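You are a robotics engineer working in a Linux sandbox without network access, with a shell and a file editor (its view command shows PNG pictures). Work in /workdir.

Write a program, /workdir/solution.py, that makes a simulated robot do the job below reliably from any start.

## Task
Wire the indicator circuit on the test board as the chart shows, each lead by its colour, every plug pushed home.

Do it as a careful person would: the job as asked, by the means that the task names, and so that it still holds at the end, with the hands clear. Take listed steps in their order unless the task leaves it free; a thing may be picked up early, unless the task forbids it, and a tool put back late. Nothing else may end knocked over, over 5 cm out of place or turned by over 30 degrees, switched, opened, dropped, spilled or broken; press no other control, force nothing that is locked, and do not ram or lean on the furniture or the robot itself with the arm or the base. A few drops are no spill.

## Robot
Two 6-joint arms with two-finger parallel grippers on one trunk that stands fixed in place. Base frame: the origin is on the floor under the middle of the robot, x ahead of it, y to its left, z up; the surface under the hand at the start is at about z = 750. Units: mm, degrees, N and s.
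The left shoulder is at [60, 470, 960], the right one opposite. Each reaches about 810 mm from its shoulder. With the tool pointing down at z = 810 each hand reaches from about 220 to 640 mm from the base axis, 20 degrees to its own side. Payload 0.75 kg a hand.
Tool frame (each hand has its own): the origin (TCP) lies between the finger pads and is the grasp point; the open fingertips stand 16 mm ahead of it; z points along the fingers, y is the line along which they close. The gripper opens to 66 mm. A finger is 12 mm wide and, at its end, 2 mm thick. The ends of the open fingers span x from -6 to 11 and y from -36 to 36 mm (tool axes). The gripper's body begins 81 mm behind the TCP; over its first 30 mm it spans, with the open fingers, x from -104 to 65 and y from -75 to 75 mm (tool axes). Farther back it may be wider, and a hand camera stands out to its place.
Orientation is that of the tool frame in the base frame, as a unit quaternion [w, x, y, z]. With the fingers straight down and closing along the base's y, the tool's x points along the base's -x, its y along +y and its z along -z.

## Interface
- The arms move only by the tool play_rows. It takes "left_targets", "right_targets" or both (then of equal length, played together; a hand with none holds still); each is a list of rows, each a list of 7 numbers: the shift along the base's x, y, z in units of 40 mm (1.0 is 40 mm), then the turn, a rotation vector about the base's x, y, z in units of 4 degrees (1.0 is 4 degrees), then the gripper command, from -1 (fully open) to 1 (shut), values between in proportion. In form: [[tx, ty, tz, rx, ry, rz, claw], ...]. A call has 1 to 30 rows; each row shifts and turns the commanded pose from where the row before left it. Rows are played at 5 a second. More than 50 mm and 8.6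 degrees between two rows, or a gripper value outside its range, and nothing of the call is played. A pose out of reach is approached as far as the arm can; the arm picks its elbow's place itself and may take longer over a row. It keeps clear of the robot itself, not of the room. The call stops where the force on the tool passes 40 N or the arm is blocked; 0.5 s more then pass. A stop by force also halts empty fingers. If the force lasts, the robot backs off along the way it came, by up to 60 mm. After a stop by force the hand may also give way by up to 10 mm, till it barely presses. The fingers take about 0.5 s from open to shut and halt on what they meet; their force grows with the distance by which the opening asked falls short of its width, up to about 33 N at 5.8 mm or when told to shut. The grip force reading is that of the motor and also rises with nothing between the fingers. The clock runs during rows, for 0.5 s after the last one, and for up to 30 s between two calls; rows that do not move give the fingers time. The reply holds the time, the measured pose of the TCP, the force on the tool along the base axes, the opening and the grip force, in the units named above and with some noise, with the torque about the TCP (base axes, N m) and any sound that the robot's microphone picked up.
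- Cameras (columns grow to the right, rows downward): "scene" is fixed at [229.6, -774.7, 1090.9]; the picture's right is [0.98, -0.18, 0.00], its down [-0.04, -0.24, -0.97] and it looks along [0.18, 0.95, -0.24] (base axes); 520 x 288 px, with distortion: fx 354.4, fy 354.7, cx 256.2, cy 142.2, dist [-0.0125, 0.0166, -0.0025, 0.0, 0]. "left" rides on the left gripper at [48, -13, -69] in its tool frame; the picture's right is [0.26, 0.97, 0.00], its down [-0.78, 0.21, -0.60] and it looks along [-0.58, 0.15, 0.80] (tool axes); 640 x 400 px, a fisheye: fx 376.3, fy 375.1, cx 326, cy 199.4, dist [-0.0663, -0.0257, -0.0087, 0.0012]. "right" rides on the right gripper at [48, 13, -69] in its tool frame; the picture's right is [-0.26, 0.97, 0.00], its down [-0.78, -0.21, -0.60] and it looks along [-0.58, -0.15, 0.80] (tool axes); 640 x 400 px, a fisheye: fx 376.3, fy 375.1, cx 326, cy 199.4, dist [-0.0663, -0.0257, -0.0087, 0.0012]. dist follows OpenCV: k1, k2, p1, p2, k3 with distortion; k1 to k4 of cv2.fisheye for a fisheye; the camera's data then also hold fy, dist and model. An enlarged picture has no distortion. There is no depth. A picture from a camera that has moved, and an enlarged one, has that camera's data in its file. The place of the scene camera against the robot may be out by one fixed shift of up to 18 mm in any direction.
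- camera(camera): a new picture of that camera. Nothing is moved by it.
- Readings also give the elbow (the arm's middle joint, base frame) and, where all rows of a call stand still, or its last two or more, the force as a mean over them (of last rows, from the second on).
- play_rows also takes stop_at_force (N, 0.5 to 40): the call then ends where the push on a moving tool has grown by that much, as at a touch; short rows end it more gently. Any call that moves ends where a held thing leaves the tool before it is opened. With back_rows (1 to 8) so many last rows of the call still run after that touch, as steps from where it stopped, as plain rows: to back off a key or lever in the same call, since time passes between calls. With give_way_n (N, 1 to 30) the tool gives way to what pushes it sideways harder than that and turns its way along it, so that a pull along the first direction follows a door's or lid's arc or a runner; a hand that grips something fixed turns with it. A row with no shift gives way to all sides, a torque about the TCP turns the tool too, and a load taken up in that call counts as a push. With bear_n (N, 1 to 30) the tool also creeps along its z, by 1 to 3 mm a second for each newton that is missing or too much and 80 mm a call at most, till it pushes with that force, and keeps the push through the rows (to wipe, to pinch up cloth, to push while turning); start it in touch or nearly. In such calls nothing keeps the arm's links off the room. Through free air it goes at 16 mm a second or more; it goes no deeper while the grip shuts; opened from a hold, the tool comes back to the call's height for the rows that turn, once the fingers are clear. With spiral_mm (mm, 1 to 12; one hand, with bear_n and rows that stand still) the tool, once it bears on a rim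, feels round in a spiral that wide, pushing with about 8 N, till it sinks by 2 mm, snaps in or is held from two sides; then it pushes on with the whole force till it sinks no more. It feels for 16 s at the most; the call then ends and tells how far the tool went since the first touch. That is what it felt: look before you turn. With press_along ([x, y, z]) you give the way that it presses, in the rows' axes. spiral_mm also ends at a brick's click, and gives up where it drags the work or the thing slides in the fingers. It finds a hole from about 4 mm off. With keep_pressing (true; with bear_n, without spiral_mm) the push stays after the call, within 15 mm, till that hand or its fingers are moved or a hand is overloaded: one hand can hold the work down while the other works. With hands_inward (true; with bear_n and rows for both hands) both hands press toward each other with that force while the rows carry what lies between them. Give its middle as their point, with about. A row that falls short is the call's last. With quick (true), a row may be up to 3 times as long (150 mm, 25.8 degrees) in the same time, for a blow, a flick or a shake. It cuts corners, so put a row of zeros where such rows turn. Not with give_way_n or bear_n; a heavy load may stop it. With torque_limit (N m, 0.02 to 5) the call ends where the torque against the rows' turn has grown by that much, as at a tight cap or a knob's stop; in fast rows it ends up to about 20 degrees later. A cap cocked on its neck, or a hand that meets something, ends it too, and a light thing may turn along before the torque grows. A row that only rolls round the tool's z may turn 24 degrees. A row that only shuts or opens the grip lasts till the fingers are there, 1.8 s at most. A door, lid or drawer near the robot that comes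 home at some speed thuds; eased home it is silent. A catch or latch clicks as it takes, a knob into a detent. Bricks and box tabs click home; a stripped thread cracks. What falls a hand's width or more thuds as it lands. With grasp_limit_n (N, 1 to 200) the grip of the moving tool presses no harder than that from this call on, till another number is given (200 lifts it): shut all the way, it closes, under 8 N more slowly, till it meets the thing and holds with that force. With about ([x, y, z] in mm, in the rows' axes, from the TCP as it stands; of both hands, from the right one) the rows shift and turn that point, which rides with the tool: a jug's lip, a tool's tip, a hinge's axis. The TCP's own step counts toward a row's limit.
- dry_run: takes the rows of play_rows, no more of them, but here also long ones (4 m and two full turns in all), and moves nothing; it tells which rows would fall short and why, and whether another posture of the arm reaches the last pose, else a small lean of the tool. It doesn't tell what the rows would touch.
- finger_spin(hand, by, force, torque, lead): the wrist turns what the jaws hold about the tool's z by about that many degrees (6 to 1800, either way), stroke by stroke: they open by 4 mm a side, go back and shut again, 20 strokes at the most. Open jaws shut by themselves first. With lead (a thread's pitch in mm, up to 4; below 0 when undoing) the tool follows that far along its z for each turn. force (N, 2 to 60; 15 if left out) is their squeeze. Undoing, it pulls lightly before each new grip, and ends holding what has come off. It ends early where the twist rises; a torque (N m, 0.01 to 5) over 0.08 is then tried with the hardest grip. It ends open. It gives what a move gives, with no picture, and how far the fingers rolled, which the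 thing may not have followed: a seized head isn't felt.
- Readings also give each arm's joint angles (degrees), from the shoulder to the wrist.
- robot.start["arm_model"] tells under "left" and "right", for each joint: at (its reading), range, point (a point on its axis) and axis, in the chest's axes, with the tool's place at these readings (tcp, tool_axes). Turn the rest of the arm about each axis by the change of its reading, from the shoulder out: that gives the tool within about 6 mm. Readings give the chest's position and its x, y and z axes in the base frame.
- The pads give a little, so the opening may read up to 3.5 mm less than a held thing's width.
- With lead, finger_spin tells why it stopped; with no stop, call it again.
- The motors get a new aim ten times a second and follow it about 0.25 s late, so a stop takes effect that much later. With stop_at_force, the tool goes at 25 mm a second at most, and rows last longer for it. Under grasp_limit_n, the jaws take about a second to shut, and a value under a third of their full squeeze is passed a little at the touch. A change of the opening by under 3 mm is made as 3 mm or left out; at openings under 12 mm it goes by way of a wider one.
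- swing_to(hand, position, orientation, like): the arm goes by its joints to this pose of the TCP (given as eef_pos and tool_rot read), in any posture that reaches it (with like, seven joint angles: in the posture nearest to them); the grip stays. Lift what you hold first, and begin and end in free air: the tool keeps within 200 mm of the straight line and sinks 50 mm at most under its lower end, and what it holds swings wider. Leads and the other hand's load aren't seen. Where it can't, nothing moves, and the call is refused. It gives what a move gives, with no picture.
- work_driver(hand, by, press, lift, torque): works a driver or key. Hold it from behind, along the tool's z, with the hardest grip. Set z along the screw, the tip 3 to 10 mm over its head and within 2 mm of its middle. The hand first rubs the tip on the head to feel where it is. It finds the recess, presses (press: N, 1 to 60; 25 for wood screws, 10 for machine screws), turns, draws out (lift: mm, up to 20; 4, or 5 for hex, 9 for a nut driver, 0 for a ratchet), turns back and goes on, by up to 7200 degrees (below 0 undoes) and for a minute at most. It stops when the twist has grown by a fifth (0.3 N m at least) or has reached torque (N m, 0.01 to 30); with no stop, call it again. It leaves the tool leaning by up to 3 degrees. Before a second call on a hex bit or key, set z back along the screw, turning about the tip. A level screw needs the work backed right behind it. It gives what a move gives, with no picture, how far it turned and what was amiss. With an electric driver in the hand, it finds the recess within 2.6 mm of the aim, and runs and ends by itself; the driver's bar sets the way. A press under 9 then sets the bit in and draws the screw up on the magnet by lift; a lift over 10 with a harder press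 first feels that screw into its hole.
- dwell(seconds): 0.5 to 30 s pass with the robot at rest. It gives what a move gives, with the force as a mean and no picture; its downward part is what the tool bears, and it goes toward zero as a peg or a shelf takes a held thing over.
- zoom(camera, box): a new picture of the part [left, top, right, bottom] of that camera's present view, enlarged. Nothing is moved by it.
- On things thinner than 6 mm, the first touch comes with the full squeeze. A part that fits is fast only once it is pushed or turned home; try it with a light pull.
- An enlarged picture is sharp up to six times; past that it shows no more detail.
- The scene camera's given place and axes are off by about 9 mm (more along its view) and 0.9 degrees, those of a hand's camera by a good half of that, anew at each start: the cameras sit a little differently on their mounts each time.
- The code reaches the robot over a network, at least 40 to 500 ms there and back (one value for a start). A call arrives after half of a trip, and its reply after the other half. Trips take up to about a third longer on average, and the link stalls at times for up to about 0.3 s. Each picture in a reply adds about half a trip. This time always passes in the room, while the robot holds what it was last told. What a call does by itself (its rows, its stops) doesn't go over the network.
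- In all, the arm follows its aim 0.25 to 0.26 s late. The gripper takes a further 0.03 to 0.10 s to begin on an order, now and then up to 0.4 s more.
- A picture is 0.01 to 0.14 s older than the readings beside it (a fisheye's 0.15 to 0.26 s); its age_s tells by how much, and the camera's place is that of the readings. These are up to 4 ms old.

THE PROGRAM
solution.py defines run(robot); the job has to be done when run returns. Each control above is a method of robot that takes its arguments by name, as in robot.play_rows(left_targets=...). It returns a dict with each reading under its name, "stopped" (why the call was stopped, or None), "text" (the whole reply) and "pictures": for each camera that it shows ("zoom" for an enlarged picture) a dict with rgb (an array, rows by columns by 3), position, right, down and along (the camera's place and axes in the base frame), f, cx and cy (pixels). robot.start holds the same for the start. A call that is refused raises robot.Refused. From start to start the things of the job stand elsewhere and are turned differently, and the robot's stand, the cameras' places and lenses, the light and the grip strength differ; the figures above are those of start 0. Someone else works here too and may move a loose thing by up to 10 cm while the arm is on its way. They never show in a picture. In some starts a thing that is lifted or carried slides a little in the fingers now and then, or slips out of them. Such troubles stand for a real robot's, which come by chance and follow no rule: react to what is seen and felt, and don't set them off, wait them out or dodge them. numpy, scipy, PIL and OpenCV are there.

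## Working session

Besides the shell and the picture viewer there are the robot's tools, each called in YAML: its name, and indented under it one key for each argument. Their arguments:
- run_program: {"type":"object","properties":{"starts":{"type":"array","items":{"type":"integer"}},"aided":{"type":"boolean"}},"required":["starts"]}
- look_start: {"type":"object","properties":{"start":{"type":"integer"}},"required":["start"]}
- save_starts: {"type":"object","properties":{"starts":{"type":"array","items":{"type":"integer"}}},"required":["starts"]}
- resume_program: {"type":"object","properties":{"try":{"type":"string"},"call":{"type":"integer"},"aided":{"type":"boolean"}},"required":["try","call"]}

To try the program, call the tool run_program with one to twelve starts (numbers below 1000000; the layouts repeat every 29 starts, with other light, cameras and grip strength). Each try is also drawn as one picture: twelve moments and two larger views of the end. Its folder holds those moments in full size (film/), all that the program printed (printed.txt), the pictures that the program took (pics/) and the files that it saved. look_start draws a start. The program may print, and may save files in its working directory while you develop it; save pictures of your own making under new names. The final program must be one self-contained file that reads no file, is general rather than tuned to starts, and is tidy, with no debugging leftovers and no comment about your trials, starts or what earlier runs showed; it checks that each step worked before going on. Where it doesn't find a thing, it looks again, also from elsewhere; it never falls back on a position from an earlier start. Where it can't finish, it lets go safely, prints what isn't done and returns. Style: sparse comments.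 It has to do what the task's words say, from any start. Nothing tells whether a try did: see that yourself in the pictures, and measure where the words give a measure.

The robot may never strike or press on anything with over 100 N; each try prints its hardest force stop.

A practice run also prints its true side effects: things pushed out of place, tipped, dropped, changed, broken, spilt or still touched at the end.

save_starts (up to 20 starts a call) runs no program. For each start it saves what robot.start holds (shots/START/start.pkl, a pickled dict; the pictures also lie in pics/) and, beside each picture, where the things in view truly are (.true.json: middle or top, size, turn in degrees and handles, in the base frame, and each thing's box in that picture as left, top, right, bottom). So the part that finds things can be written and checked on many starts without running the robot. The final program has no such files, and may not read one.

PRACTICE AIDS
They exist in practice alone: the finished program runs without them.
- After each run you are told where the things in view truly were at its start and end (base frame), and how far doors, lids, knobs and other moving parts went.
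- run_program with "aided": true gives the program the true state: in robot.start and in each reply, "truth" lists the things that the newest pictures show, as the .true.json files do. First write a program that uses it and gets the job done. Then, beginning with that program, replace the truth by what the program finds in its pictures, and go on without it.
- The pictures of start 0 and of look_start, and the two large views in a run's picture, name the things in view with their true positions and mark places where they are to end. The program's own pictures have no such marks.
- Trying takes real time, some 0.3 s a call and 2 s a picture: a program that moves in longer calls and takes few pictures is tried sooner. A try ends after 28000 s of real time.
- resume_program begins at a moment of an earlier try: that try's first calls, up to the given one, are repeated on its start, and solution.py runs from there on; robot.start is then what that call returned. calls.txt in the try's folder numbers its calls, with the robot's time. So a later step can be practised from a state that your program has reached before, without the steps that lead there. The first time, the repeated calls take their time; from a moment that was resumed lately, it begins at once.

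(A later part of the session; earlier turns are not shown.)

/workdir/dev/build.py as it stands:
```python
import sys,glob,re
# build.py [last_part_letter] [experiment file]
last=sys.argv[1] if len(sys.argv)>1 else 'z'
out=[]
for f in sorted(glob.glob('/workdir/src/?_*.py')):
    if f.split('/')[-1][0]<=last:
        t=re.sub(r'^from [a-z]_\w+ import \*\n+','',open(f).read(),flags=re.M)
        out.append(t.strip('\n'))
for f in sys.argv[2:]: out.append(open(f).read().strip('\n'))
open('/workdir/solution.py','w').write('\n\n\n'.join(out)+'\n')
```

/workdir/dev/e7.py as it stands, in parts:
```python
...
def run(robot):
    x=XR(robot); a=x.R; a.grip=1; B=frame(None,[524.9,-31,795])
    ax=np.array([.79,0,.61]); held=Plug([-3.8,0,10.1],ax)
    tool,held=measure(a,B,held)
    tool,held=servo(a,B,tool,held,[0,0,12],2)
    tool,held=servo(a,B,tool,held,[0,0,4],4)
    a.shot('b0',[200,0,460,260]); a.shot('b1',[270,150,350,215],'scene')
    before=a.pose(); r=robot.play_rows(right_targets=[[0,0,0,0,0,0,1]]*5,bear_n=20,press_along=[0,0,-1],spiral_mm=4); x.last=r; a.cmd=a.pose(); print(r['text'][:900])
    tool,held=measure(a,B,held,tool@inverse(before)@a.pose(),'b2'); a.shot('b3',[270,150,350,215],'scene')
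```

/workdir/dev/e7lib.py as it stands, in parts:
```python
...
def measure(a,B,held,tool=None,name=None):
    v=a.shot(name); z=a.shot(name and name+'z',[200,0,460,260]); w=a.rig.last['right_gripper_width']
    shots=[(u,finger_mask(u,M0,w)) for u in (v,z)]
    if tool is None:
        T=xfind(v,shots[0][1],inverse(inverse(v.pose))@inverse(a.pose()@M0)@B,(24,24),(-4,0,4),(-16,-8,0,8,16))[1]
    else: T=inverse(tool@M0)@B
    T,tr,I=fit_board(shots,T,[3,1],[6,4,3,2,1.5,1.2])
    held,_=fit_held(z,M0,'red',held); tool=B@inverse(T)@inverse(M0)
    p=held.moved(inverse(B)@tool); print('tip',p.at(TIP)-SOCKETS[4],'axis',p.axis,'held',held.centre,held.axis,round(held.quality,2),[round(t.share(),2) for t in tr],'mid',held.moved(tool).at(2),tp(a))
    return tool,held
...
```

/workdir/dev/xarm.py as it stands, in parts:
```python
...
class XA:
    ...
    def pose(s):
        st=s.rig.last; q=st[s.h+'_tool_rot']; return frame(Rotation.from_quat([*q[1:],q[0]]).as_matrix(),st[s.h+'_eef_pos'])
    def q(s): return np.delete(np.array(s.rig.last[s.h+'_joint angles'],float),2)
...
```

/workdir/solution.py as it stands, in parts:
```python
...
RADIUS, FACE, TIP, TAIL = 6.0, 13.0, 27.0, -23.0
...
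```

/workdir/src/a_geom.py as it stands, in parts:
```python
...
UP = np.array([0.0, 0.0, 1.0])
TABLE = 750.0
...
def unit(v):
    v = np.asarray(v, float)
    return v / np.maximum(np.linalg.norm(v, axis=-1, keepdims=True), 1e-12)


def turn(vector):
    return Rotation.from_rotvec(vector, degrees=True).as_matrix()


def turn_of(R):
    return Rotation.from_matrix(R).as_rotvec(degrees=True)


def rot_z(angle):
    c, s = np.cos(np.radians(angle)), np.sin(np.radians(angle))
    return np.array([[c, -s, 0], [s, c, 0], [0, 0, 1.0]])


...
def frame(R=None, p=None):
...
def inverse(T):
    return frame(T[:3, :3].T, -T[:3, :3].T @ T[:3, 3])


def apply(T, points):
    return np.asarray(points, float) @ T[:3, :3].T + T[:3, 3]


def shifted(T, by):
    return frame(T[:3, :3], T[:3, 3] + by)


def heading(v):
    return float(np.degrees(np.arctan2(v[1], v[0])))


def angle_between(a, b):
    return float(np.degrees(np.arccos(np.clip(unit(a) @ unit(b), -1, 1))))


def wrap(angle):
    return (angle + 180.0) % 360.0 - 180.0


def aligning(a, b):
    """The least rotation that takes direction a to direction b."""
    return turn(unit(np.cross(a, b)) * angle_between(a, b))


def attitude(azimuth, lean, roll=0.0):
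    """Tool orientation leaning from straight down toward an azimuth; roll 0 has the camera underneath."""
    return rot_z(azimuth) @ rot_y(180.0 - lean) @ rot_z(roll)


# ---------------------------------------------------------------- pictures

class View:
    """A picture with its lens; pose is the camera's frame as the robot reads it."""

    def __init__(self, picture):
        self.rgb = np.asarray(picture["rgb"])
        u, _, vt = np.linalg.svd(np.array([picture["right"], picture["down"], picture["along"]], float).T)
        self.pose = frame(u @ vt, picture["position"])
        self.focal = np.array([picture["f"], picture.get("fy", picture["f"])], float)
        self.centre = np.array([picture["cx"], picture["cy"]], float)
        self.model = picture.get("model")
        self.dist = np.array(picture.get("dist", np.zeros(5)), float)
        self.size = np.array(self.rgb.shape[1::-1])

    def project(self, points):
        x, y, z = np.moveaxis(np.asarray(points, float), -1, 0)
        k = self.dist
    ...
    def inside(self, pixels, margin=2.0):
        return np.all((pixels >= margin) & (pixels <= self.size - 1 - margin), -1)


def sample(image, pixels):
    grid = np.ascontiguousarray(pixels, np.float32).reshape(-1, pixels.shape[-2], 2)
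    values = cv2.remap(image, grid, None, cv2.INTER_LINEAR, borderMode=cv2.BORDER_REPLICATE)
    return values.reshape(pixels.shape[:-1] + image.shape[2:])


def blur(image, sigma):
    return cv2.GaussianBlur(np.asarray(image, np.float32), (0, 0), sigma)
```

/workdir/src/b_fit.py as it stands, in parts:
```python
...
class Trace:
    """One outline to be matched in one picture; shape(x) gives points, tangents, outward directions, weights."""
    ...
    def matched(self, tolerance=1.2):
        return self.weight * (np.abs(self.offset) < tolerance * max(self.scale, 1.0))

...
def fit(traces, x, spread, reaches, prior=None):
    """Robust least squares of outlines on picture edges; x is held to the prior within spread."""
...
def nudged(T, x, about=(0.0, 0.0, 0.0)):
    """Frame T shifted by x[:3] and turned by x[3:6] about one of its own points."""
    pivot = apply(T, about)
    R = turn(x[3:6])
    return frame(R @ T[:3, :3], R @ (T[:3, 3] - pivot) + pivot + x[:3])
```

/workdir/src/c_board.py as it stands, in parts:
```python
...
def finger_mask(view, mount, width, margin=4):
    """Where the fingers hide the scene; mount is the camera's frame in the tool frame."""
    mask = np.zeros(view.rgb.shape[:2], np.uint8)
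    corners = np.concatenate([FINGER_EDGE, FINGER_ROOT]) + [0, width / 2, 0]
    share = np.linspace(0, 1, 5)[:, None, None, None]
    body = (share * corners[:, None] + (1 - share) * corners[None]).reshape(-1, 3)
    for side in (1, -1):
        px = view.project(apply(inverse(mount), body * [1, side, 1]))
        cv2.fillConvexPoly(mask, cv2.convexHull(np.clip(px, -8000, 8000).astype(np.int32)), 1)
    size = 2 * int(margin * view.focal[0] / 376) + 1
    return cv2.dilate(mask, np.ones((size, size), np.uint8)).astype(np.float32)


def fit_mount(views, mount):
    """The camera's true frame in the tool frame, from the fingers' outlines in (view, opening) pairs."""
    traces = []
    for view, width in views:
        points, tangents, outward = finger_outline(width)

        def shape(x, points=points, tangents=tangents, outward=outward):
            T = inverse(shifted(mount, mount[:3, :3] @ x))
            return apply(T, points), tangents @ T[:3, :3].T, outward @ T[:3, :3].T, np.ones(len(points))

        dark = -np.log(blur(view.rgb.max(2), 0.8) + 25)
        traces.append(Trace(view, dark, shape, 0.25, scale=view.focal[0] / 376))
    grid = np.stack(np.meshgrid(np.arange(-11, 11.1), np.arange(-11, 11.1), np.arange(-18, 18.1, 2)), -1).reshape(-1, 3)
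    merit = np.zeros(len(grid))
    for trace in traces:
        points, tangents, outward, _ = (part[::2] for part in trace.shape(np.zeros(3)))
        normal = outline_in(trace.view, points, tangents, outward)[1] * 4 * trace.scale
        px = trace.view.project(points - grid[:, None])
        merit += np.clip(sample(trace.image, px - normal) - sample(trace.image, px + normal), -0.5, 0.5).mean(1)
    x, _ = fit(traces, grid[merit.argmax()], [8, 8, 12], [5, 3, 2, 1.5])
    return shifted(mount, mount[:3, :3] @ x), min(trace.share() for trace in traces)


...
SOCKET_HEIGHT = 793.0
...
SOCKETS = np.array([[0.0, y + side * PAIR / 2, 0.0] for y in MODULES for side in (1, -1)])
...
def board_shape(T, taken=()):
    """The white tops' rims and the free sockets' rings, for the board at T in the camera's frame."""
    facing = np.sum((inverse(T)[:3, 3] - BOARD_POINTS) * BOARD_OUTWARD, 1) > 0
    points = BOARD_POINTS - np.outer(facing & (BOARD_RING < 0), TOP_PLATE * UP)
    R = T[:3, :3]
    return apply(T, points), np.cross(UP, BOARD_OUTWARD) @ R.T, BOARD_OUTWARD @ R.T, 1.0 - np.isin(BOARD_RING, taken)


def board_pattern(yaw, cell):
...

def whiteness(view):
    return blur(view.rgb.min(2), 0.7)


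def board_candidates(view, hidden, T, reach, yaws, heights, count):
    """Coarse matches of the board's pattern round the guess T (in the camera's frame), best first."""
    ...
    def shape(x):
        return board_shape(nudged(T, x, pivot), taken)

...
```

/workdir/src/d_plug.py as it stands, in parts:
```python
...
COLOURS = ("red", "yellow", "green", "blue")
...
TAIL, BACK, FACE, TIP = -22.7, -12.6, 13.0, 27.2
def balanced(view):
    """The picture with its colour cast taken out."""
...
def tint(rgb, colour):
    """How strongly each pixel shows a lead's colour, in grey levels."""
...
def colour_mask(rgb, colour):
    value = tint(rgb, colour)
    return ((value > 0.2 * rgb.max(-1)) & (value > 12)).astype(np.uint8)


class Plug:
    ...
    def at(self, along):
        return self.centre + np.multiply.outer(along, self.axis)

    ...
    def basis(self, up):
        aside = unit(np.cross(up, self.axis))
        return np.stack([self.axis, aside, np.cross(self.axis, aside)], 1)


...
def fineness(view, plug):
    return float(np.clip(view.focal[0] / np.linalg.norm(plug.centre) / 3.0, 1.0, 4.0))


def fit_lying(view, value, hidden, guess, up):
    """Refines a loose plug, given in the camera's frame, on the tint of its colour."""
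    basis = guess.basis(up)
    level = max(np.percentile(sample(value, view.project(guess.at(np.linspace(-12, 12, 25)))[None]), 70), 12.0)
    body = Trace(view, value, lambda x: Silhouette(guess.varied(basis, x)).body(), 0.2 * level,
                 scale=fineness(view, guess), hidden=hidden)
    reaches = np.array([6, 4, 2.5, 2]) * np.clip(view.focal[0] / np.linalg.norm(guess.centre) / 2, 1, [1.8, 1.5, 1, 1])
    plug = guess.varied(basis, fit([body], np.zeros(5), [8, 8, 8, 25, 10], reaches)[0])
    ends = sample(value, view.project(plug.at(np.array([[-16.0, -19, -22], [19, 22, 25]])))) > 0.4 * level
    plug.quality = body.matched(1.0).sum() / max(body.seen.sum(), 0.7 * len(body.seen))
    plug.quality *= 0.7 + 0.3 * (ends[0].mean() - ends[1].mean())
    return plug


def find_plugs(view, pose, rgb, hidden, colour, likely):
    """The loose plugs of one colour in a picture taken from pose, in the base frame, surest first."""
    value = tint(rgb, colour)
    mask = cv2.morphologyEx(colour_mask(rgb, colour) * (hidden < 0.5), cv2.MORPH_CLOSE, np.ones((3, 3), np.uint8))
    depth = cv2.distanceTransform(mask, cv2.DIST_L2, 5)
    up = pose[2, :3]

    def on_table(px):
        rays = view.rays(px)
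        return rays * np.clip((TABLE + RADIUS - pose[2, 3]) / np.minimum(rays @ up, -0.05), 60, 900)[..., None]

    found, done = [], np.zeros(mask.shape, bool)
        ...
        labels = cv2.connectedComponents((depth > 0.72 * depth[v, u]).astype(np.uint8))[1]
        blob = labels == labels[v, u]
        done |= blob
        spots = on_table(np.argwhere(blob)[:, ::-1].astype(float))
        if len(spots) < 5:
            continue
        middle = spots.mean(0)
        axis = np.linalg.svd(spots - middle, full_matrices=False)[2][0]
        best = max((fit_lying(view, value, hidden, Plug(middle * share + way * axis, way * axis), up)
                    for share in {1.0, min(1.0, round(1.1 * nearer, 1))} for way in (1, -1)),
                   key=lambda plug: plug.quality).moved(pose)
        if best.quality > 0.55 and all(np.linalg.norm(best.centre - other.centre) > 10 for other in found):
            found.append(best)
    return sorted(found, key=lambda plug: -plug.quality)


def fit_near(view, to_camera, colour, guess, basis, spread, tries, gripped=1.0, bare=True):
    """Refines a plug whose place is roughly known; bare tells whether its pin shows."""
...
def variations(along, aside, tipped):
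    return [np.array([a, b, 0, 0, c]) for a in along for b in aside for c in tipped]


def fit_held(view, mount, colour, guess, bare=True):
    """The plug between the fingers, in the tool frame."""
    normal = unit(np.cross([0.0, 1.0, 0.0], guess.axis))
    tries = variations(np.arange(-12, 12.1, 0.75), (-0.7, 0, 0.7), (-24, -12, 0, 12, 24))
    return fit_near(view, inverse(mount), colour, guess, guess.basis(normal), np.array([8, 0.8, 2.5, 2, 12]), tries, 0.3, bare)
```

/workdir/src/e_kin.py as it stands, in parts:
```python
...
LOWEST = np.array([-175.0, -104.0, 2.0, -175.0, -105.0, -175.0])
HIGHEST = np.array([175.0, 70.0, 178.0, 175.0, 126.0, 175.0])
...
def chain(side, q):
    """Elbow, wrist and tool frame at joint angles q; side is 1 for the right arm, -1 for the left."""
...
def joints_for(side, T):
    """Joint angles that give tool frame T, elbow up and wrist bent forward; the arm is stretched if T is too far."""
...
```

```bash
cd /workdir && cp -r src src_v0 && python3 - <<'E'
import re
def sub(f,a,b,n=1):
    t=open(f).read(); assert a in t,(f,a); open(f,'w').write(t.replace(a,b) if n==0 else t.replace(a,b,n))
sub('src/a_geom.py','''    """A picture with its lens; pose is the camera's frame as the robot reads it."""''','''    """A picture with its lens, the camera's frame and a mask of what the fingers hide."""''')
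sub('src/a_geom.py','''        self.size = np.array(self.rgb.shape[1::-1])
''','''        self.size = np.array(self.rgb.shape[1::-1])
        self.scale = self.focal[0] / 376
        self.hidden = np.zeros(self.rgb.shape[:2], np.float32)
''')
sub('src/a_geom.py','''        return np.all((pixels >= margin) & (pixels <= self.size - 1 - margin), -1)
''','''        return np.all((pixels >= margin) & (pixels <= self.size - 1 - margin), -1)

    def pixels(self, points):
        return self.project(apply(inverse(self.pose), points))

    def shows(self, pixels, margin=2.0):
        return self.inside(pixels, margin) & (sample(self.hidden, pixels) < 0.5)
''')
sub('src/c_board.py','int(margin * view.focal[0] / 376)','int(margin * view.scale)')
sub('src/c_board.py','scale=view.focal[0] / 376))','scale=view.scale))')
t=open('src/c_board.py').read()
t=t[:t.index('def whiteness')]+'''def board_candidates(view, guess, reach, yaws, heights, count):
    """Coarse matches of the board's pattern round a guess of its frame, best first."""
    cell = 2.0
    x, y = np.meshgrid(np.arange(-110 - reach[0], 110.1 + reach[0], cell),
                       np.arange(-230 - reach[1], 230.1 + reach[1], cell), indexing="ij")
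    white = blur(view.rgb.min(2), 1.2 * view.scale)
    patterns = [board_pattern(yaw, cell) for yaw in yaws]
    found = []
    for z in heights:
        px = view.pixels(apply(guess, np.stack([x, y, z + 0 * x], -1)))
        seen = view.shows(px)
        if seen.sum() < 200:
            continue
        plan = sample(white, px)
        level = np.percentile(plan[seen], 90)
        plan = (np.clip((plan / (level + 1) - 0.6) / 0.25, -1, 1) * seen).astype(np.float32)
        for yaw, pattern in zip(yaws, patterns):
            merit = cv2.matchTemplate(plan, pattern, cv2.TM_CCORR)
            for i, j in np.argwhere(merit == cv2.dilate(merit, np.ones((15, 15)))):
                found.append((merit[i, j], i * cell - reach[0], j * cell - reach[1], z, yaw))
    chosen = []
    for _, *place, yaw in sorted(found, reverse=True):
        if all(np.hypot(place[0] - other[0], place[1] - other[1]) > 12 for other, _ in chosen):
            chosen.append((place, yaw))
        if len(chosen) == count:
            break
    return [guess @ frame(rot_z(yaw), place) for place, yaw in chosen]


class Sighting:
    """The board's frame in the camera's, fitted to views from one place; taken sockets show no ring."""

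    def __init__(self, views, guess, spread, reaches, taken=()):
        T = inverse(views[0].pose) @ guess
        self.pivot = SOCKETS[unit(apply(T, SOCKETS))[:, 2].argmax()]
        self.traces = []
        for view in views:
            white = blur(view.rgb.min(2), 0.7)
            self.traces.append(Trace(view, white, lambda x: board_shape(nudged(T, x, self.pivot), taken),
                                     0.15 * np.percentile(white, 95), scale=view.scale, hidden=view.hidden))
        x, self.information = fit(self.traces, np.zeros(6), np.repeat(spread, 3), reaches)
        self.frame = nudged(T, x, self.pivot)
        self.matched = sum(trace.matched().sum() for trace in self.traces)
        self.expected = sum(trace.seen.sum() for trace in self.traces)
        self.merit = self.matched - 0.45 * self.expected
        self.sound = self.matched > 45 and self.merit > 0
'''
open('src/c_board.py','w').write(t)
sub('src/d_plug.py','def fit_lying(view, value, hidden, guess, up):','def fit_lying(view, value, guess, up):')
sub('src/d_plug.py','scale=fineness(view, guess), hidden=hidden)','scale=fineness(view, guess), hidden=view.hidden)')
sub('src/d_plug.py','''def find_plugs(view, pose, rgb, hidden, colour, likely):
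    """The loose plugs of one colour in a picture taken from pose, in the base frame, surest first."""
    value = tint(rgb, colour)
    mask = cv2.morphologyEx(colour_mask(rgb, colour) * (hidden < 0.5),''','''def find_plugs(view, colour, likely):
    """The loose plugs of one colour in a picture, in the base frame, surest first."""
    pose, rgb = view.pose, balanced(view)
    value = tint(rgb, colour)
    mask = cv2.morphologyEx(colour_mask(rgb, colour) * (view.hidden < 0.5),''')
sub('src/d_plug.py','fit_lying(view, value, hidden, Plug','fit_lying(view, value, Plug')
E
cat > src/f_rig.py <<'E'
from e_kin import *

# ---------------------------------------------------------------- room for the hand

# Boxes in the board's frame: base plate, modules, the parts behind them, chart.
FIXTURES = np.array([[[-42, -227, -45], [110, 227, -28]], [[-29, -216, -45], [29, 216, 0]],
                     [[40, -227, -45], [112, 227, 60]], [[115, -245, -45], [330, 245, 330]]], float)
FINGERTIP = np.array([[-1.4, 0.0, 16.0], [8.6, 0.0, 16.0]])


def spaced(a, b, count):
    return np.linspace(np.array(a, float), np.array(b, float), count)


def hand_points(width):
    """Points on the hand in the tool frame, and how many of the first ones belong to the fingers."""
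    y = width / 2
    fingers = [spaced([x0, y + y0, 16], [x1, y + y1, -14], 6)
               for x0, x1 in ((-1.4, -12.1), (8.6, 14.4)) for y0, y1 in ((0, 0), (2, 16))]
    fingers += [spaced([x0, y + y0, -14], [x1, y + y1, -52], 5)
                for x0, x1 in ((-12.1, -24), (14.4, 26)) for y0, y1 in ((0, 0), (16, 27))]
    body = [spaced([x, 0, -81], [x, 75, -81], 6) for x in (-32, 32)]
    body += [spaced([x, 0, z], [x, 30, z], 3) for x, z in ((66, -72), (66, -105), (-104, -92), (-104, -135), (-70, -90))]
    body += [spaced([x, side, -120], [x, side, -230], 3) for x, side in ((-48, 20), (48, 20), (0, 52))]
    fingers, body = (np.concatenate(part + [p * [1, -1, 1] for p in part]) for part in (fingers, body))
    return np.concatenate([fingers, body]), len(fingers)


def box_distance(points, boxes):
    gaps = np.maximum(boxes[:, 0] - points[:, None], points[:, None] - boxes[:, 1])
    return (np.linalg.norm(np.maximum(gaps, 0), axis=2) + np.minimum(gaps.max(2), 0)).min(1)


# ---------------------------------------------------------------- the robot

# Per arm the readings are off by six joint offsets and a small shift and turn of the hand.
READING_DOUBT = [2, 2, 2, 3.5, 2.5, 3.5, 1.5, 1.5, 1.5, 0.7, 0.7, 0.7]
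# Half the band within which friction holds each joint while its command moves.
SLACK = np.array([0.15, 0.5, 0.35, 0.12, 0.1, 0.12])


class Stopped(Exception):
    """A move ended early: the hand met something or lost its load."""


class Rig:
    """The robot, with a running estimate of the board's place and of both arms' reading errors."""

    def __init__(self, robot):
        self.robot, self.reply = robot, robot.start
        self.state = np.r_[480.0, 0.0, SOCKET_HEIGHT, np.zeros(25)]
        self.doubt = np.diag(np.square([200, 200, 0.5, 20] + 2 * READING_DOUBT))
        self.seated = {}
        self.arms = [Arm(self, "right", slice(4, 16)), Arm(self, "left", slice(16, 28))]

    def board(self, state=None):
        state = self.state if state is None else state
        return frame(rot_z(state[3]), state[:3])

    def socket(self, index):
        return apply(self.board(), SOCKETS[index])

    def learn(self, arm, q, sighting, gate=40.0):
        """Kalman step on a sighting of the board at joint readings q; False if it is too far from belief."""
        def misfit(state):
            T = inverse(arm.placed(q, state) @ arm.mount) @ self.board(state)
            return np.r_[apply(sighting.frame, sighting.pivot) - apply(T, sighting.pivot),
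                         turn_of(sighting.frame[:3, :3] @ T[:3, :3].T)]

        noise = 4 * np.linalg.inv(sighting.information) + np.diag(np.repeat([0.7, 0.6], 3) ** 2)
        state = self.state
        for _ in range(3):
            miss = misfit(state)
            H = np.zeros((6, len(state)))
            for i in np.r_[0:4, arm.errors]:
                H[:, i] = (miss - misfit(state + 0.01 * np.eye(len(state))[i])) / 0.01
            surprise = miss + H @ (state - self.state)
            weight = np.linalg.inv(H @ self.doubt @ H.T + noise)
            gain = self.doubt @ H.T @ weight
            state = self.state + gain @ surprise
        if surprise @ weight @ surprise > gate:
            return False
        self.state, self.doubt = state, self.doubt - gain @ H @ self.doubt
        self.doubt[arm.errors, arm.errors] += np.diag(np.square(READING_DOUBT)) * 2e-4
        arm.trim = np.eye(4)
        return True

    def obstacles(self, spare=None):
        plugs = [SOCKETS[i] + [[-7, -7, 0], [7, 7, 48]] for i in self.seated if i != spare]
        return np.array([*FIXTURES, *plugs])

    def clearance(self, poses, width, load=None, spare=None):
        """Least distance of the hand and its load from the board, and of all but the fingers from the table."""
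        points, fingers = hand_points(width)
        if load is not None:
            points = np.concatenate([load.at(np.linspace(TAIL, TIP, 6)), points])
            fingers += 6
        placed = np.array([apply(T, points) for T in poses])
        room = box_distance(apply(inverse(self.board()), placed.reshape(-1, 3)), self.obstacles(spare))
        return min(room.min(), placed[:, fingers:, 2].min() - TABLE)


class Arm:
    def __init__(self, rig, name, errors):
        self.rig, self.name, self.errors = rig, name, errors
        self.side = 1 if name == "right" else -1
        self.command = self.read()
        self.mount = inverse(self.read()) @ View(rig.reply["pictures"][name]).pose
        self.grip = -1.0
        self.drift = np.zeros(6)
        self.trim = np.eye(4)
        self.load = None

    def reading(self, name):
        return self.rig.reply[f"{self.name}_{name}"]

    def read(self):
        w, *xyz = self.reading("tool_rot")
        return frame(Rotation.from_quat([*xyz, w]).as_matrix(), self.reading("eef_pos"))

    def joints(self):
        return joints_for(self.side, self.read())

    def width(self):
        return max(float(self.reading("gripper_width")), 0.0)

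    def hand_error(self, state):
        e = state[self.errors]
        return frame(turn(e[9:]), e[6:9])

    def placed(self, q, state=None):
        """Where the tool truly is when the joints read q."""
        state = self.rig.state if state is None else state
        return chain(self.side, q + state[self.errors][:6])[2] @ self.hand_error(state)

    def pose(self):
        return self.placed(self.joints()) @ self.trim

    def aim(self, T):
        """The joint readings at which the tool truly is at T."""
        state = self.rig.state
        return joints_for(self.side, T @ inverse(self.hand_error(state) @ self.trim)) - state[self.errors][:6]

    def margin(self, T):
        """Degrees left before a joint limit, a stretched elbow or a straight wrist."""
        q = self.aim(T)
        return min(np.min(q - LOWEST), np.min(HIGHEST - q), q[2] - 24, q[4] - 8)

    # ---- pictures

    def picture(self, box=None):
        robot = self.rig.robot
        if box is None:
            return View(robot.camera(camera=self.name)["pictures"][self.name])
        return View(robot.zoom(camera=self.name, box=[int(v) for v in box])["pictures"]["zoom"])

    def locate(self, view):
        view.pose = self.pose() @ self.mount
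        view.hidden = finger_mask(view, self.mount, self.width())
        return view

    def look(self, box=None):
        return self.locate(self.picture(box))

    # ---- moves

    def play(self, commands, still=1, **options):
        rows = []
        for T in commands:
            shift, spin = T[:3, 3] - self.command[:3, 3], turn_of(T[:3, :3] @ self.command[:3, :3].T)
            count = int(max(np.linalg.norm(shift) / 40, np.linalg.norm(spin) / 8)) + 1
            rows += [np.r_[shift / 40 / count, spin / 4 / count, self.grip].tolist()] * count
            self.command = T
        rows += [[0.0] * 6 + [self.grip]] * still
        for first in range(0, len(rows), 30):
            self.rig.reply = self.rig.robot.play_rows(**{self.name + "_targets": rows[first:first + 30]}, **options)
            if self.rig.reply["stopped"]:
                self.command, self.drift = self.read(), np.zeros(6)
                raise Stopped(self.rig.reply["stopped"])

    def follow(self, path):
        """Plays a path of joint readings, leading each joint through its friction band."""
        last = self.joints()
        sag = wrap(joints_for(self.side, self.command) - last) - SLACK * self.drift
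        commands = []
        for q in path:
            self.drift = np.clip(self.drift + (q - last) / 0.05, -1, 1)
            commands.append(chain(self.side, q + sag + SLACK * self.drift)[2])
            last = q
        self.play(commands)

    def slide(self, goal, step=12.0):
        """Straight to a pose."""
        start = self.pose()
        shift, spin = goal[:3, 3] - start[:3, 3], turn_of(goal[:3, :3] @ start[:3, :3].T)
        count = int(max(np.linalg.norm(shift) / step, np.linalg.norm(spin) / 4)) + 1
        self.follow([self.aim(frame(turn(spin * t) @ start[:3, :3], start[:3, 3] + shift * t))
                     for t in np.linspace(0, 1, count + 1)[1:]])

    def settle(self, goal, within, point=(0.0, 0.0, 12.0), tries=6):
        """Straight to a pose, correcting until a point of the hand is that near its place."""
        for _ in range(tries):
            self.slide(goal)
            miss = np.linalg.norm(apply(self.pose(), point) - apply(goal, point))
            if miss < within:
                break
        return miss

    def route(self, goal):
        """Joint readings along the lowest way to a pose that keeps clear of the board and the table."""
        start = self.pose()
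        a, b = self.aim(start), self.aim(goal)
        count = int(max(np.abs(a - b).max() / 3.5, np.linalg.norm(goal[:3, 3] - start[:3, 3]) / 15)) + 4
        t = np.linspace(0, 1, count + 1)[1:]
        t = 0.5 * t + 0.25 * (1 - np.cos(np.pi * t))
        swept = [self.placed(a + s * (b - a)) @ self.trim for s in t]
        line = start[:3, 3] + np.outer(t, goal[:3, 3] - start[:3, 3])
        bump = np.clip(np.minimum(t, 1 - t) / 0.3, 0, 1)
        wanted = min(22.0, self.room([start]) - 2, self.room([goal]) - 2)
        lowest = min(start[2, 3], goal[2, 3]) - 3
        best = None
        for rise in (0, 20, 45, 80, 130):
            for straight in (1.0, 0.5, 0.0):
                poses = [shifted(T, straight * (p - T[:3, 3]) + rise * k * UP) for T, p, k in zip(swept, line, bump)]
                path = np.array([self.aim(T) for T in poses])
                smooth = np.abs(np.diff(np.vstack([a, path]), axis=0)).max() < 14
                fault = (max(wanted - self.room(poses), 0) + max(lowest - min(T[2, 3] for T in poses), 0)
                         + 5 * max(min(self.margin(start), 0) - 3 - min(map(self.margin, poses)), 0) + 100 * (not smooth))
                if fault == 0:
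                    return path
                if best is None or fault < best[0]:
                    best = fault, path
        return best[1]

    def room(self, poses):
        return self.rig.clearance(poses, self.width(), self.load)

    def travel(self, goal):
        self.trim = np.eye(4)
        self.follow(self.route(goal))

    def open_to(self, width):
        self.grip = float(np.clip(1 - width / 33.0, -1, 1))
        self.play([], 3)

    def shut(self):
        self.grip = 1.0
        self.play([], 4)

    def park(self):
        self.travel(frame(attitude(0, 0), [260, -330 * self.side, 1050]))
E
cat > src/g_sight.py <<'E'
from f_rig import *

# ---------------------------------------------------------------- looking round

# Chart: the terminals' dots in the board's frame.
DOTS = SOCKETS * [1, 100 / 112, 1] + [182.5, 0, 156]
# A direction in the camera's frame that the fingers leave free.
CLEAR_GAZE = unit([0.0, -0.3, 1.0])


class Unfinished(Exception):
    """A step failed in a way that calls for another look or another way."""


def search_board(views, guess, reach, yaws, heights, taken=(), count=4):
    fits = [Sighting(views, T, [10, 3], [8, 5, 3, 2, 1.5], taken)
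            for T in board_candidates(views[0], guess, reach, yaws, heights, count)]
    return max(fits, key=lambda sighting: sighting.merit, default=None)


def sight_board(arm, views, spread=(4, 1.5)):
    """Fits the board near where it is believed to be and learns from it; None if it doesn't show well."""
    rig = arm.rig
    sighting = Sighting(views, rig.board(), spread, [7, 5, 3, 2, 1.5, 1.2], list(rig.seated))
    if sighting.matched < 0.7 * sighting.expected:
        other = search_board(views, rig.board(), (22, 22), (-4, 0, 4), (-12, -6, 0, 6, 12), list(rig.seated), 2)
        if other is not None and other.merit > sighting.merit:
            sighting = other
    if not (sighting.sound and rig.learn(arm, arm.joints(), sighting)):
        return None
    for view in views:
        arm.locate(view)
    return sighting


def gazing(arm, target, distance, R, gaze=CLEAR_GAZE):
    """The tool frame of orientation R from which the camera has a target along a gaze of its own."""
    return frame(R, target - R @ apply(arm.mount, gaze * distance))


def feasible(arm, poses, width=66.0, margin=3.0, room=20.0):
    return min(map(arm.margin, poses)) > margin and arm.rig.clearance(poses, width) > room


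def view_board(arm, guess, turned=0.0):
    """Takes the hand to where its camera has the row of modules in view."""
    for aside in np.arange(70, 260, 30):
        target = apply(guess, [0, -aside * arm.side, 0])
        T = gazing(arm, target, 330, attitude(heading(guess[:3, 0]) + turned * arm.side, 4))
        if arm.margin(T) > 3:
            break
    arm.travel(T)
    return arm.picture()


def find_board(rig):
    """Finds the board with each hand's camera, and each camera's place on its hand."""
    firsts = {arm: (View(rig.robot.start["pictures"][arm.name]), arm.width(), arm.pose()) for arm in rig.arms}
    for arm in rig.arms:
        arm.park()
    known = False
    for arm in rig.arms:
        first, width, pose = firsts[arm]
        views = [(first, width), (arm.picture(), arm.width())]
        mount = fit_mount(views, arm.mount)[0]
        first.pose, first.hidden = pose @ mount, finger_mask(first, mount, width)
        if not known:
            rough = search_board([first], rig.board(), (130, 190), range(-15, 16, 3), (-10, 2, 14, 26))
            if rough is not None and rough.sound:
                T = first.pose @ rough.frame
                rig.state[[0, 1, 3]] = T[0, 3], T[1, 3], heading(T[:3, 0])
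        for shift, turned in ((0, 0), (-40, 15), (40, -10), (0, 30)):
            view = view_board(arm, shifted(rig.board(), [shift, 0, 0]), turned)
            views.append((view, arm.width()))
            arm.mount = fit_mount(views, mount)[0]
            reach = (44, 50) if known else (90, 150)
            sighting = search_board([arm.locate(view)], rig.board(), reach, range(-12, 13, 3), (-20, -8, 4, 16, 28), count=5)
            if sighting is not None and sighting.sound and rig.learn(arm, arm.joints(), sighting):
                break
        else:
            raise Unfinished("the test board was not found")
        known = True
        arm.park()


def read_chart(rig):
    """The pair of sockets for each colour, from the coloured dots at the chart's terminals."""
    votes = np.zeros((len(DOTS), len(COLOURS)))
    patch = np.array([[0.3 * z, y, z] for y in np.arange(-12, 12.1) for z in np.arange(-14, 12.1)])
    for turned, lean in ((8, 46), (20, 54), (0, 40)):
        for arm in rig.arms:
            for aside in np.arange(80, 260, 30):
                target = apply(rig.board(), [0, -aside * arm.side, 0])
                T = frame(attitude(turned * arm.side, lean), target + [-75, 0, 125])
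                if feasible(arm, [T]):
                    break
            arm.travel(T)
            view = arm.look()
            sight_board(arm, [view])
            rgb, px = balanced(view), view.pixels(apply(rig.board(), DOTS[:, None] + patch))
            for k, colour in enumerate(COLOURS):
                votes[:, k] += np.sum(sample(colour_mask(rgb, colour), px) * view.shows(px), 1)
            arm.park()
        ranked = np.sort(votes, 1)
        pairs = {colour: np.flatnonzero(votes.argmax(1) == k).tolist() for k, colour in enumerate(COLOURS)}
        if all(len(pair) == 2 for pair in pairs.values()) and np.all(ranked[:, -1] > 2 * ranked[:, -2] + 25):
            return pairs
    raise Unfinished("the chart could not be read")
E
cat > dev/dbg.py <<'E'
import pickle, time
np.set_printoptions(precision=2, suppress=True, linewidth=200)
DBG = dict(n=0, truth=None)
_locate = Arm.locate
def _pic(self, box=None):
    robot = self.rig.robot
    r = robot.camera(camera=self.name) if box is None else robot.zoom(camera=self.name, box=[int(v) for v in box])
    p = r["pictures"][self.name if box is None else "zoom"]
    v = View(p); DBG['n'] += 1; v.n = DBG['n']; DBG['truth'] = r.get('truth')
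    d = dict(p); d.update(truth=r.get('truth'), arm=self.name, mount=self.mount, pose=self.pose(), width=self.width(), state=self.rig.state.copy(),
                          seated=dict(self.rig.seated), load=None if self.load is None else (self.load.centre, self.load.axis), read=self.read())
    pickle.dump(d, open('v%03d.pkl' % v.n, 'wb'))
    return v
Arm.picture = _pic
def tp(colour, near=None):
    th = DBG['truth']
    if th is None: return None
    th = th['things'] if isinstance(th, dict) else th
    P = [(np.array(t['centre']), t['tilt']) for t in th if t['name'] == colour + ' plug']
    return P if near is None or not P else min(P, key=lambda p: np.linalg.norm(p[0] - near))
E
cat > dev/x1.py <<'E'
_learn = Rig.learn
def learn(self, arm, q, s, gate=40.0):
    b = arm.pose(); ok = _learn(self, arm, q, s, gate); a = arm.pose()
    print(DBG['n'], arm.name[0], ok, round(s.matched), round(s.expected), 'shift', a[:3,3]-b[:3,3], self.state[:4]); return ok
Rig.learn = learn
def run(robot):
    t=time.process_time(); rig = Rig(robot); find_board(rig); print(read_chart(rig), rig.reply['t'], time.process_time()-t)
E
python3 dev/build.py g dev/dbg.py dev/x1.py && python3 -c "import solution"
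```

```text
(no output)
```

run_program:
  starts: [0,2,24]

```text
start 0: the program ran to its end; ended at 58 s after 16 calls; force stops 0; side effects: none; picture: runs/016_start0/film.png
truly, at the start (base frame, mm): red lead middle [376.0, -19.0, 753.0]; red plug middle [369.0, 161.0, 756.0], turned 7.0 degrees; red plug middle [354.0, -197.0, 756.0], turned -10.0 degrees; yellow lead middle [274.0, -49.0, 753.0]; yellow plug middle [256.0, 130.0, 756.0], turned 8.0 degrees; yellow plug middle [262.0, -228.0, 756.0], turned -7.0 degrees; blue lead middle [423.0, 84.0, 753.0]; blue plug middle [377.0, 258.0, 756.0], turned 17.0 degrees; blue plug middle [440.0, -95.0, 756.0], turned 2.0 degrees; green lead middle [337.0, 10.0, 753.0]; green plug middle [336.0, 190.0, 756.0], turned 4.0 degrees; green plug middle [308.0, -167.0, 756.0], turned -11.0 degrees
truly, at the end (base frame, mm): red lead middle [376.0, -19.0, 753.0]; red plug middle [369.0, 161.0, 756.0], turned 7.0 degrees; red plug middle [354.0, -197.0, 756.0], turned -10.0 degrees; yellow lead middle [274.0, -49.0, 753.0]; yellow plug middle [256.0, 130.0, 756.0], turned 8.0 degrees; yellow plug middle [262.0, -228.0, 756.0], turned -7.0 degrees; blue lead middle [423.0, 84.0, 753.0]; blue plug middle [377.0, 258.0, 756.0], turned 17.0 degrees; blue plug middle [440.0, -95.0, 756.0], turned 2.0 degrees; green lead middle [337.0, 10.0, 753.0]; green plug middle [336.0, 190.0, 756.0], turned 4.0 degrees; green plug middle [308.0, -167.0, 756.0], turned -11.0 degrees
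2 r True 406 463 shift [2.66 3.73 1.86] [524.81 -31.68 793.    -0.16]
4 l True 427 480 shift [ 3.22 -5.27  1.19] [524.92 -30.74 793.01  -1.08]
5 r True 378 428 shift [-0.76  5.    0.47] [529.71 -27.64 792.99   0.07]
6 l True 357 426 shift [-2.79 -0.4  -1.39] [530.22 -28.24 792.99   0.03]
{'red': [0, 4], 'yellow': [5, 6], 'green': [1, 3], 'blue': [2, 7]} 58.3 2.429048955

start 2: the program ran to its end; ended at 60 s after 18 calls; force stops 0; side effects: none; picture: runs/016_start2/film.png
truly, at the start (base frame, mm): red lead middle [462.0, 187.0, 753.0]; red plug middle [481.0, 375.0, 756.0], turned -9.0 degrees; red plug middle [400.0, 26.0, 756.0], turned -20.0 degrees; yellow lead middle [276.0, 63.0, 753.0]; yellow plug middle [266.0, 242.0, 756.0], turned 6.0 degrees; yellow plug middle [257.0, -116.0, 756.0], turned -9.0 degrees; blue lead middle [398.0, 96.0, 753.0]; blue plug middle [379.0, 275.0, 756.0], turned 9.0 degrees; blue plug middle [387.0, -83.0, 756.0], turned -7.0 degrees; green lead middle [350.0, 131.0, 753.0]; green plug middle [335.0, 309.0, 756.0], turned 9.0 degrees; green plug middle [336.0, -49.0, 756.0], turned -7.0 degrees
truly, at the end (base frame, mm): red lead middle [462.0, 187.0, 753.0]; red plug middle [481.0, 375.0, 756.0], turned -9.0 degrees; red plug middle [400.0, 26.0, 756.0], turned -20.0 degrees; yellow lead middle [276.0, 63.0, 753.0]; yellow plug middle [266.0, 242.0, 756.0], turned 6.0 degrees; yellow plug middle [257.0, -116.0, 756.0], turned -9.0 degrees; blue lead middle [398.0, 96.0, 753.0]; blue plug middle [379.0, 275.0, 756.0], turned 9.0 degrees; blue plug middle [387.0, -83.0, 756.0], turned -7.0 degrees; green lead middle [350.0, 131.0, 753.0]; green plug middle [335.0, 309.0, 756.0],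 turned 9.0 degrees; green plug middle [336.0, -49.0, 756.0], turned -7.0 degrees
2 r True 453 457 shift [-0.49  2.4   1.66] [525.13  69.2  793.    -0.92]
4 l True 416 417 shift [8.14 5.02 1.39] [523.06  76.36 792.99  -2.36]
5 r True 394 404 shift [4.18 1.62 1.96] [523.19  77.46 792.99  -0.06]
6 l True 274 283 shift [-3.39 -0.29 -1.38] [523.57  77.49 792.99  -0.21]
{'red': [0, 4], 'yellow': [5, 6], 'green': [1, 3], 'blue': [2, 7]} 60.2 2.3420221640000003

start 24: the program ran to its end; ended at 69 s after 18 calls; force stops 0; side effects: none; picture: runs/016_start24/film.png
truly, at the start (base frame, mm): red lead middle [377.0, -163.0, 753.0]; red plug middle [361.0, 16.0, 756.0], turned 11.0 degrees; red plug middle [363.0, -342.0, 756.0], turned -7.0 degrees; yellow lead middle [294.0, -131.0, 753.0]; yellow plug middle [285.0, 49.0, 756.0], turned 6.0 degrees; yellow plug middle [274.0, -309.0, 756.0], turned -10.0 degrees; blue lead middle [463.0, -115.0, 753.0]; blue plug middle [454.0, 63.0, 756.0], turned 9.0 degrees; blue plug middle [475.0, -295.0, 756.0], turned -3.0 degrees; green lead middle [340.0, -92.0, 754.0]; green plug middle [366.0, 87.0, 756.0], turned -7.0 degrees; green plug middle [316.0, -267.0, 756.0], turned -14.0 degrees
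truly, at the end (base frame, mm): red lead middle [377.0, -163.0, 753.0]; red plug middle [361.0, 16.0, 756.0], turned 11.0 degrees; red plug middle [363.0, -342.0, 756.0], turned -7.0 degrees; yellow lead middle [294.0, -131.0, 753.0]; yellow plug middle [285.0, 49.0, 756.0], turned 6.0 degrees; yellow plug middle [274.0, -309.0, 756.0], turned -10.0 degrees; blue lead middle [463.0, -115.0, 753.0]; blue plug middle [454.0, 63.0, 756.0], turned 9.0 degrees; blue plug middle [475.0, -295.0, 756.0], turned -3.0 degrees; green lead middle [340.0, -92.0, 754.0]; green plug middle [366.0, 87.0, 756.0], turned -7.0 degrees; green plug middle [316.0, -267.0, 756.0], turned -14.0 degrees; rear wheel middle [646.0, 529.0, 1072.0], turned to 0.0 degrees (shut 0.0, open 360.0)
truly, parts that move: rear wheel turns from 0 (shut) to 360 (open) degrees: 0 at the start, 0 to 0 on the way, 0 at the end
2 r True 467 477 shift [ -0.63 -10.38   1.11] [ 518.01 -139.61  792.99   -1.02]
4 l True 346 424 shift [-0.41 -6.27  1.21] [ 516.29 -135.61  792.99   -1.53]
5 r True 308 333 shift [-0.5  -0.99 -0.9 ] [ 519.57 -135.86  792.97   -0.19]
6 l True 355 440 shift [ 0.6  -0.42 -0.82] [ 520.75 -136.76  792.96   -0.49]
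{'red': [0, 4], 'yellow': [5, 6], 'green': [1, 3], 'blue': [2, 7]} 68.7 2.456207938
```

```bash
cd /workdir && cat >> src/g_sight.py <<'E'


def overlook(arm, target, azimuths, distance=290.0):
    """A reachable pose from which the camera looks straight down on a place; None if there is none."""
    for azimuth in azimuths:
        T = gazing(arm, target, distance, attitude(azimuth, 22, 180))
        if feasible(arm, [T]):
            return T
    return None


def use(rig, arm):
    """Clears the other arm out of this one's way."""
    for other in rig.arms:
        if other is not arm and not other.parked():
            other.park()


def loose_plugs(rig, view, colour):
    def likely(point):
        x, y, z = apply(inverse(rig.board()), point)
        return point[2] < TABLE + 110 and not (x > 112 and abs(y) < 250)

    def seated(plug):
        return any(np.linalg.norm(plug.centre - rig.socket(i) - FACE * UP) < 16 for i in rig.seated)

    return [plug for plug in find_plugs(view, colour, likely)
            if TABLE - 25 < plug.centre[2] < TABLE + 110 and not seated(plug)]


def survey(rig, wanted, near=0.0):
    """Looks along the table, beginning near one y, till it has the wanted number of loose plugs of each colour."""
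    found = {colour: [] for colour in wanted}
    for ahead, azimuths, first in ((-150, (90, 60, 120), 0), (-70, (60, 30, 0), 40), (-220, (120, 90, 150), 40)):
        stops = sorted(np.arange(-400, 401, 80) + first, key=lambda y: abs(apply(rig.board(), [ahead, y, 0])[1] - near))
        stops = [apply(rig.board(), [ahead, y, TABLE - SOCKET_HEIGHT]) for y in stops]
        for target in stops:
            for arm in sorted(rig.arms, key=lambda arm: (arm.parked(), arm.side * target[1])):
                T = overlook(arm, target, np.multiply(azimuths, arm.side))
                if T is not None and arm.side * target[1] < 200:
                    break
            else:
                continue
            use(rig, arm)
            arm.travel(T)
            view = arm.look()
            sight_board(arm, [view])
            for colour, plugs in found.items():
                merged = []
                for plug in sorted(plugs + loose_plugs(rig, view, colour), key=lambda plug: -plug.quality):
                    if all(np.linalg.norm((plug.centre - other.centre)[:2]) > 35 for other in merged):
                        merged.append(plug)
                found[colour] = merged
            if all(sum(plug.quality > 0.8 for plug in found[colour]) >= count for colour, count in wanted.items()):
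                break
        if all(len(found[colour]) >= count for colour, count in wanted.items()):
            break
    return {colour: found[colour][:count] for colour, count in wanted.items()}
E
python3 - <<'E'
t=open('src/f_rig.py').read()
t=t.replace('''    def park(self):
        self.travel(frame(attitude(0, 0), [260, -330 * self.side, 1050]))
''','''    def rest(self):
        return frame(attitude(0, 0), [260, -330 * self.side, 1050])

    def park(self):
        self.travel(self.rest())

    def parked(self):
        return np.linalg.norm(self.pose()[:3, 3] - self.rest()[:3, 3]) < 50
''')
open('src/f_rig.py','w').write(t)
E
cat > src/h_hand.py <<'E'
from g_sight import *

# ---------------------------------------------------------------- taking a plug

# The middle of a gripped barrel in the tool frame.
PAD = np.array([2.3, 0.0, 10.9])
NARROW = 24.0
CLOSE_UP = [200, 0, 460, 260]


def grasp_frame(plug, lean):
    R = attitude(heading(plug.axis), lean, 180)
    return frame(R, plug.centre - R @ PAD)


def gripped(lean):
    return Plug(PAD, [np.cos(np.radians(lean)), 0.0, np.sin(np.radians(lean))])


def backed(T, distance):
    return shifted(T, -distance * T[:3, 2])


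def grounded(plug, view):
    """A plug that seems to lie near the table's height, moved along the line of sight onto it."""
    eye = view.pose[:3, 3]
    share = (eye[2] - TABLE - RADIUS) / (eye[2] - plug.centre[2])
    if share < 0.93:
        return plug
    return Plug(eye + share * (plug.centre - eye), plug.axis * [1, 1, 0], plug.quality)


def look_closely(arm, colour, plug):
    view = arm.look(CLOSE_UP)
    tries = variations(np.arange(-7, 7.1), np.arange(-7, 7.1), (0,))
    return fit_near(view, inverse(view.pose), colour, plug, plug.basis(UP), np.array([8, 8, 3, 12, 6]), tries)[0]


def see_load(arm, colour, view, bare=True):
    plug = fit_held(view, arm.mount, colour, arm.load, bare)[0]
    return plug


def take(arm, colour, plug, lean):
    """Grips a loose plug by its barrel and lifts it a little."""
    rig = arm.rig
    for _ in range(4):
        arm.travel(shifted(backed(grasp_frame(plug, lean), 45), 25 * UP))
        view = arm.look()
        seen = min(loose_plugs(rig, view, colour), key=lambda p: np.linalg.norm(p.centre - plug.centre), default=None)
        if seen is None:
            raise Unfinished("plug not seen")
        moved = np.linalg.norm((seen.centre - plug.centre)[:2]) > 15 or abs(wrap(heading(seen.axis) - heading(plug.axis))) > 15
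        print('seen', seen.centre, seen.axis, round(seen.quality, 2), tp(colour, seen.centre))
        plug = seen
        if not moved:
            break
    arm.open_to(NARROW)
    for height in (22, 13):
        arm.settle(shifted(grasp_frame(plug, lean), height * UP), 1.0, PAD)
        plug = look_closely(arm, colour, plug)
        print('close', plug.centre, plug.axis, round(plug.quality, 2))
    goal = grasp_frame(plug, lean)
    arm.settle(shifted(goal, 4 * UP), 0.7, PAD)
    for _ in range(5):
        height = apply(arm.pose(), PAD)[2]
        arm.slide(shifted(goal, (height - 2.5 - plug.centre[2]) * UP))
        print('down', apply(arm.pose(), PAD) - plug.centre, arm.reading('ft_force'))
        if height - apply(arm.pose(), PAD)[2] < 0.8 or apply(arm.pose(), PAD)[2] < plug.centre[2] - 4:
            break
    arm.shut()
    print('width', arm.width())
    arm.load = gripped(lean)
    arm.slide(shifted(goal, 30 * UP))
    arm.load = see_load(arm, colour, arm.look(CLOSE_UP))
    print('held', arm.load.centre, arm.load.axis, round(arm.load.quality, 2))


# ---------------------------------------------------------------- plugging in

def plugging_frame(load, socket, azimuth, height):
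    """The tool frame that has the held plug upright, its tip at a height over a socket."""
    R = attitude(azimuth, angle_between(load.axis, UP))
    R = aligning(R @ load.axis, -UP) @ R
    return frame(R, socket + height * UP - R @ load.at(TIP))


def take_bearings(arm, colour, bare=True):
    """Looks at the board and the held plug; from here on the hand's pose is reckoned from this look."""
    rig = arm.rig
    views = [arm.look(), arm.look(CLOSE_UP)]
    sighting = sight_board(arm, views)
    if sighting is not None:
        arm.trim = inverse(arm.placed(arm.joints())) @ rig.board() @ inverse(arm.mount @ sighting.frame)
    arm.load = see_load(arm, colour, views[1], bare)
    return sighting
E
cat > dev/x2.py <<'E'
def report(arm, colour, i, s, tag=''):
    p = arm.load.moved(arm.pose())
    print(DBG['n'], tag, 'tip', (p.at(TIP) - arm.rig.socket(i)).round(1), 'ax', np.degrees(p.axis[:2]).round(1), 'load', arm.load.centre.round(1), round(angle_between(arm.load.axis, UP),1), round(arm.load.quality, 2),
          s and (round(s.matched), round(s.expected)), tp(colour, p.centre))
def run(robot):
    rig = Rig(robot); find_board(rig)
    plugs = survey(rig, {'yellow': 1}, -250)['yellow']; colour='yellow'; i=6
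    arm = rig.arms[0]; use(rig, arm); take(arm, colour, plugs[0], 38)
    az = 10
    arm.travel(shifted(plugging_frame(arm.load, rig.socket(i), az, 30), [-10, 0, 0]))
    report(arm, colour, i, take_bearings(arm, colour))
    for h in (12, 3, 3):
        print(round(arm.settle(plugging_frame(arm.load, rig.socket(i), az, h), 0.4, arm.load.at(TIP)),1), end=' ')
        report(arm, colour, i, take_bearings(arm, colour))
    pickle.dump((rig.state, rig.doubt, arm.mount, arm.load.centre, arm.load.axis, arm.command, arm.drift), open('ctx.pkl','wb'))
    home = plugging_frame(arm.load, rig.socket(i), az, 0)
    for k in range(16):
        h = apply(arm.pose(), arm.load.at(TIP))[2] - rig.socket(i)[2]
        arm.slide(shifted(home, (h - 2.5) * UP))
        print(k, (apply(arm.pose(), arm.load.at(TIP)) - rig.socket(i)).round(1), arm.reading('ft_force'), [l for l in rig.reply['text'].split('\n') if 'sound' in l or 'click' in l])
        if arm.reading('ft_force')[2] > 28: break
    report(arm, colour, i, take_bearings(arm, colour, False))
    arm.picture([270,60,400,190])
E
python3 dev/build.py h dev/dbg.py dev/x2.py && python3 -c "import solution"
```

```text
(no output)
```

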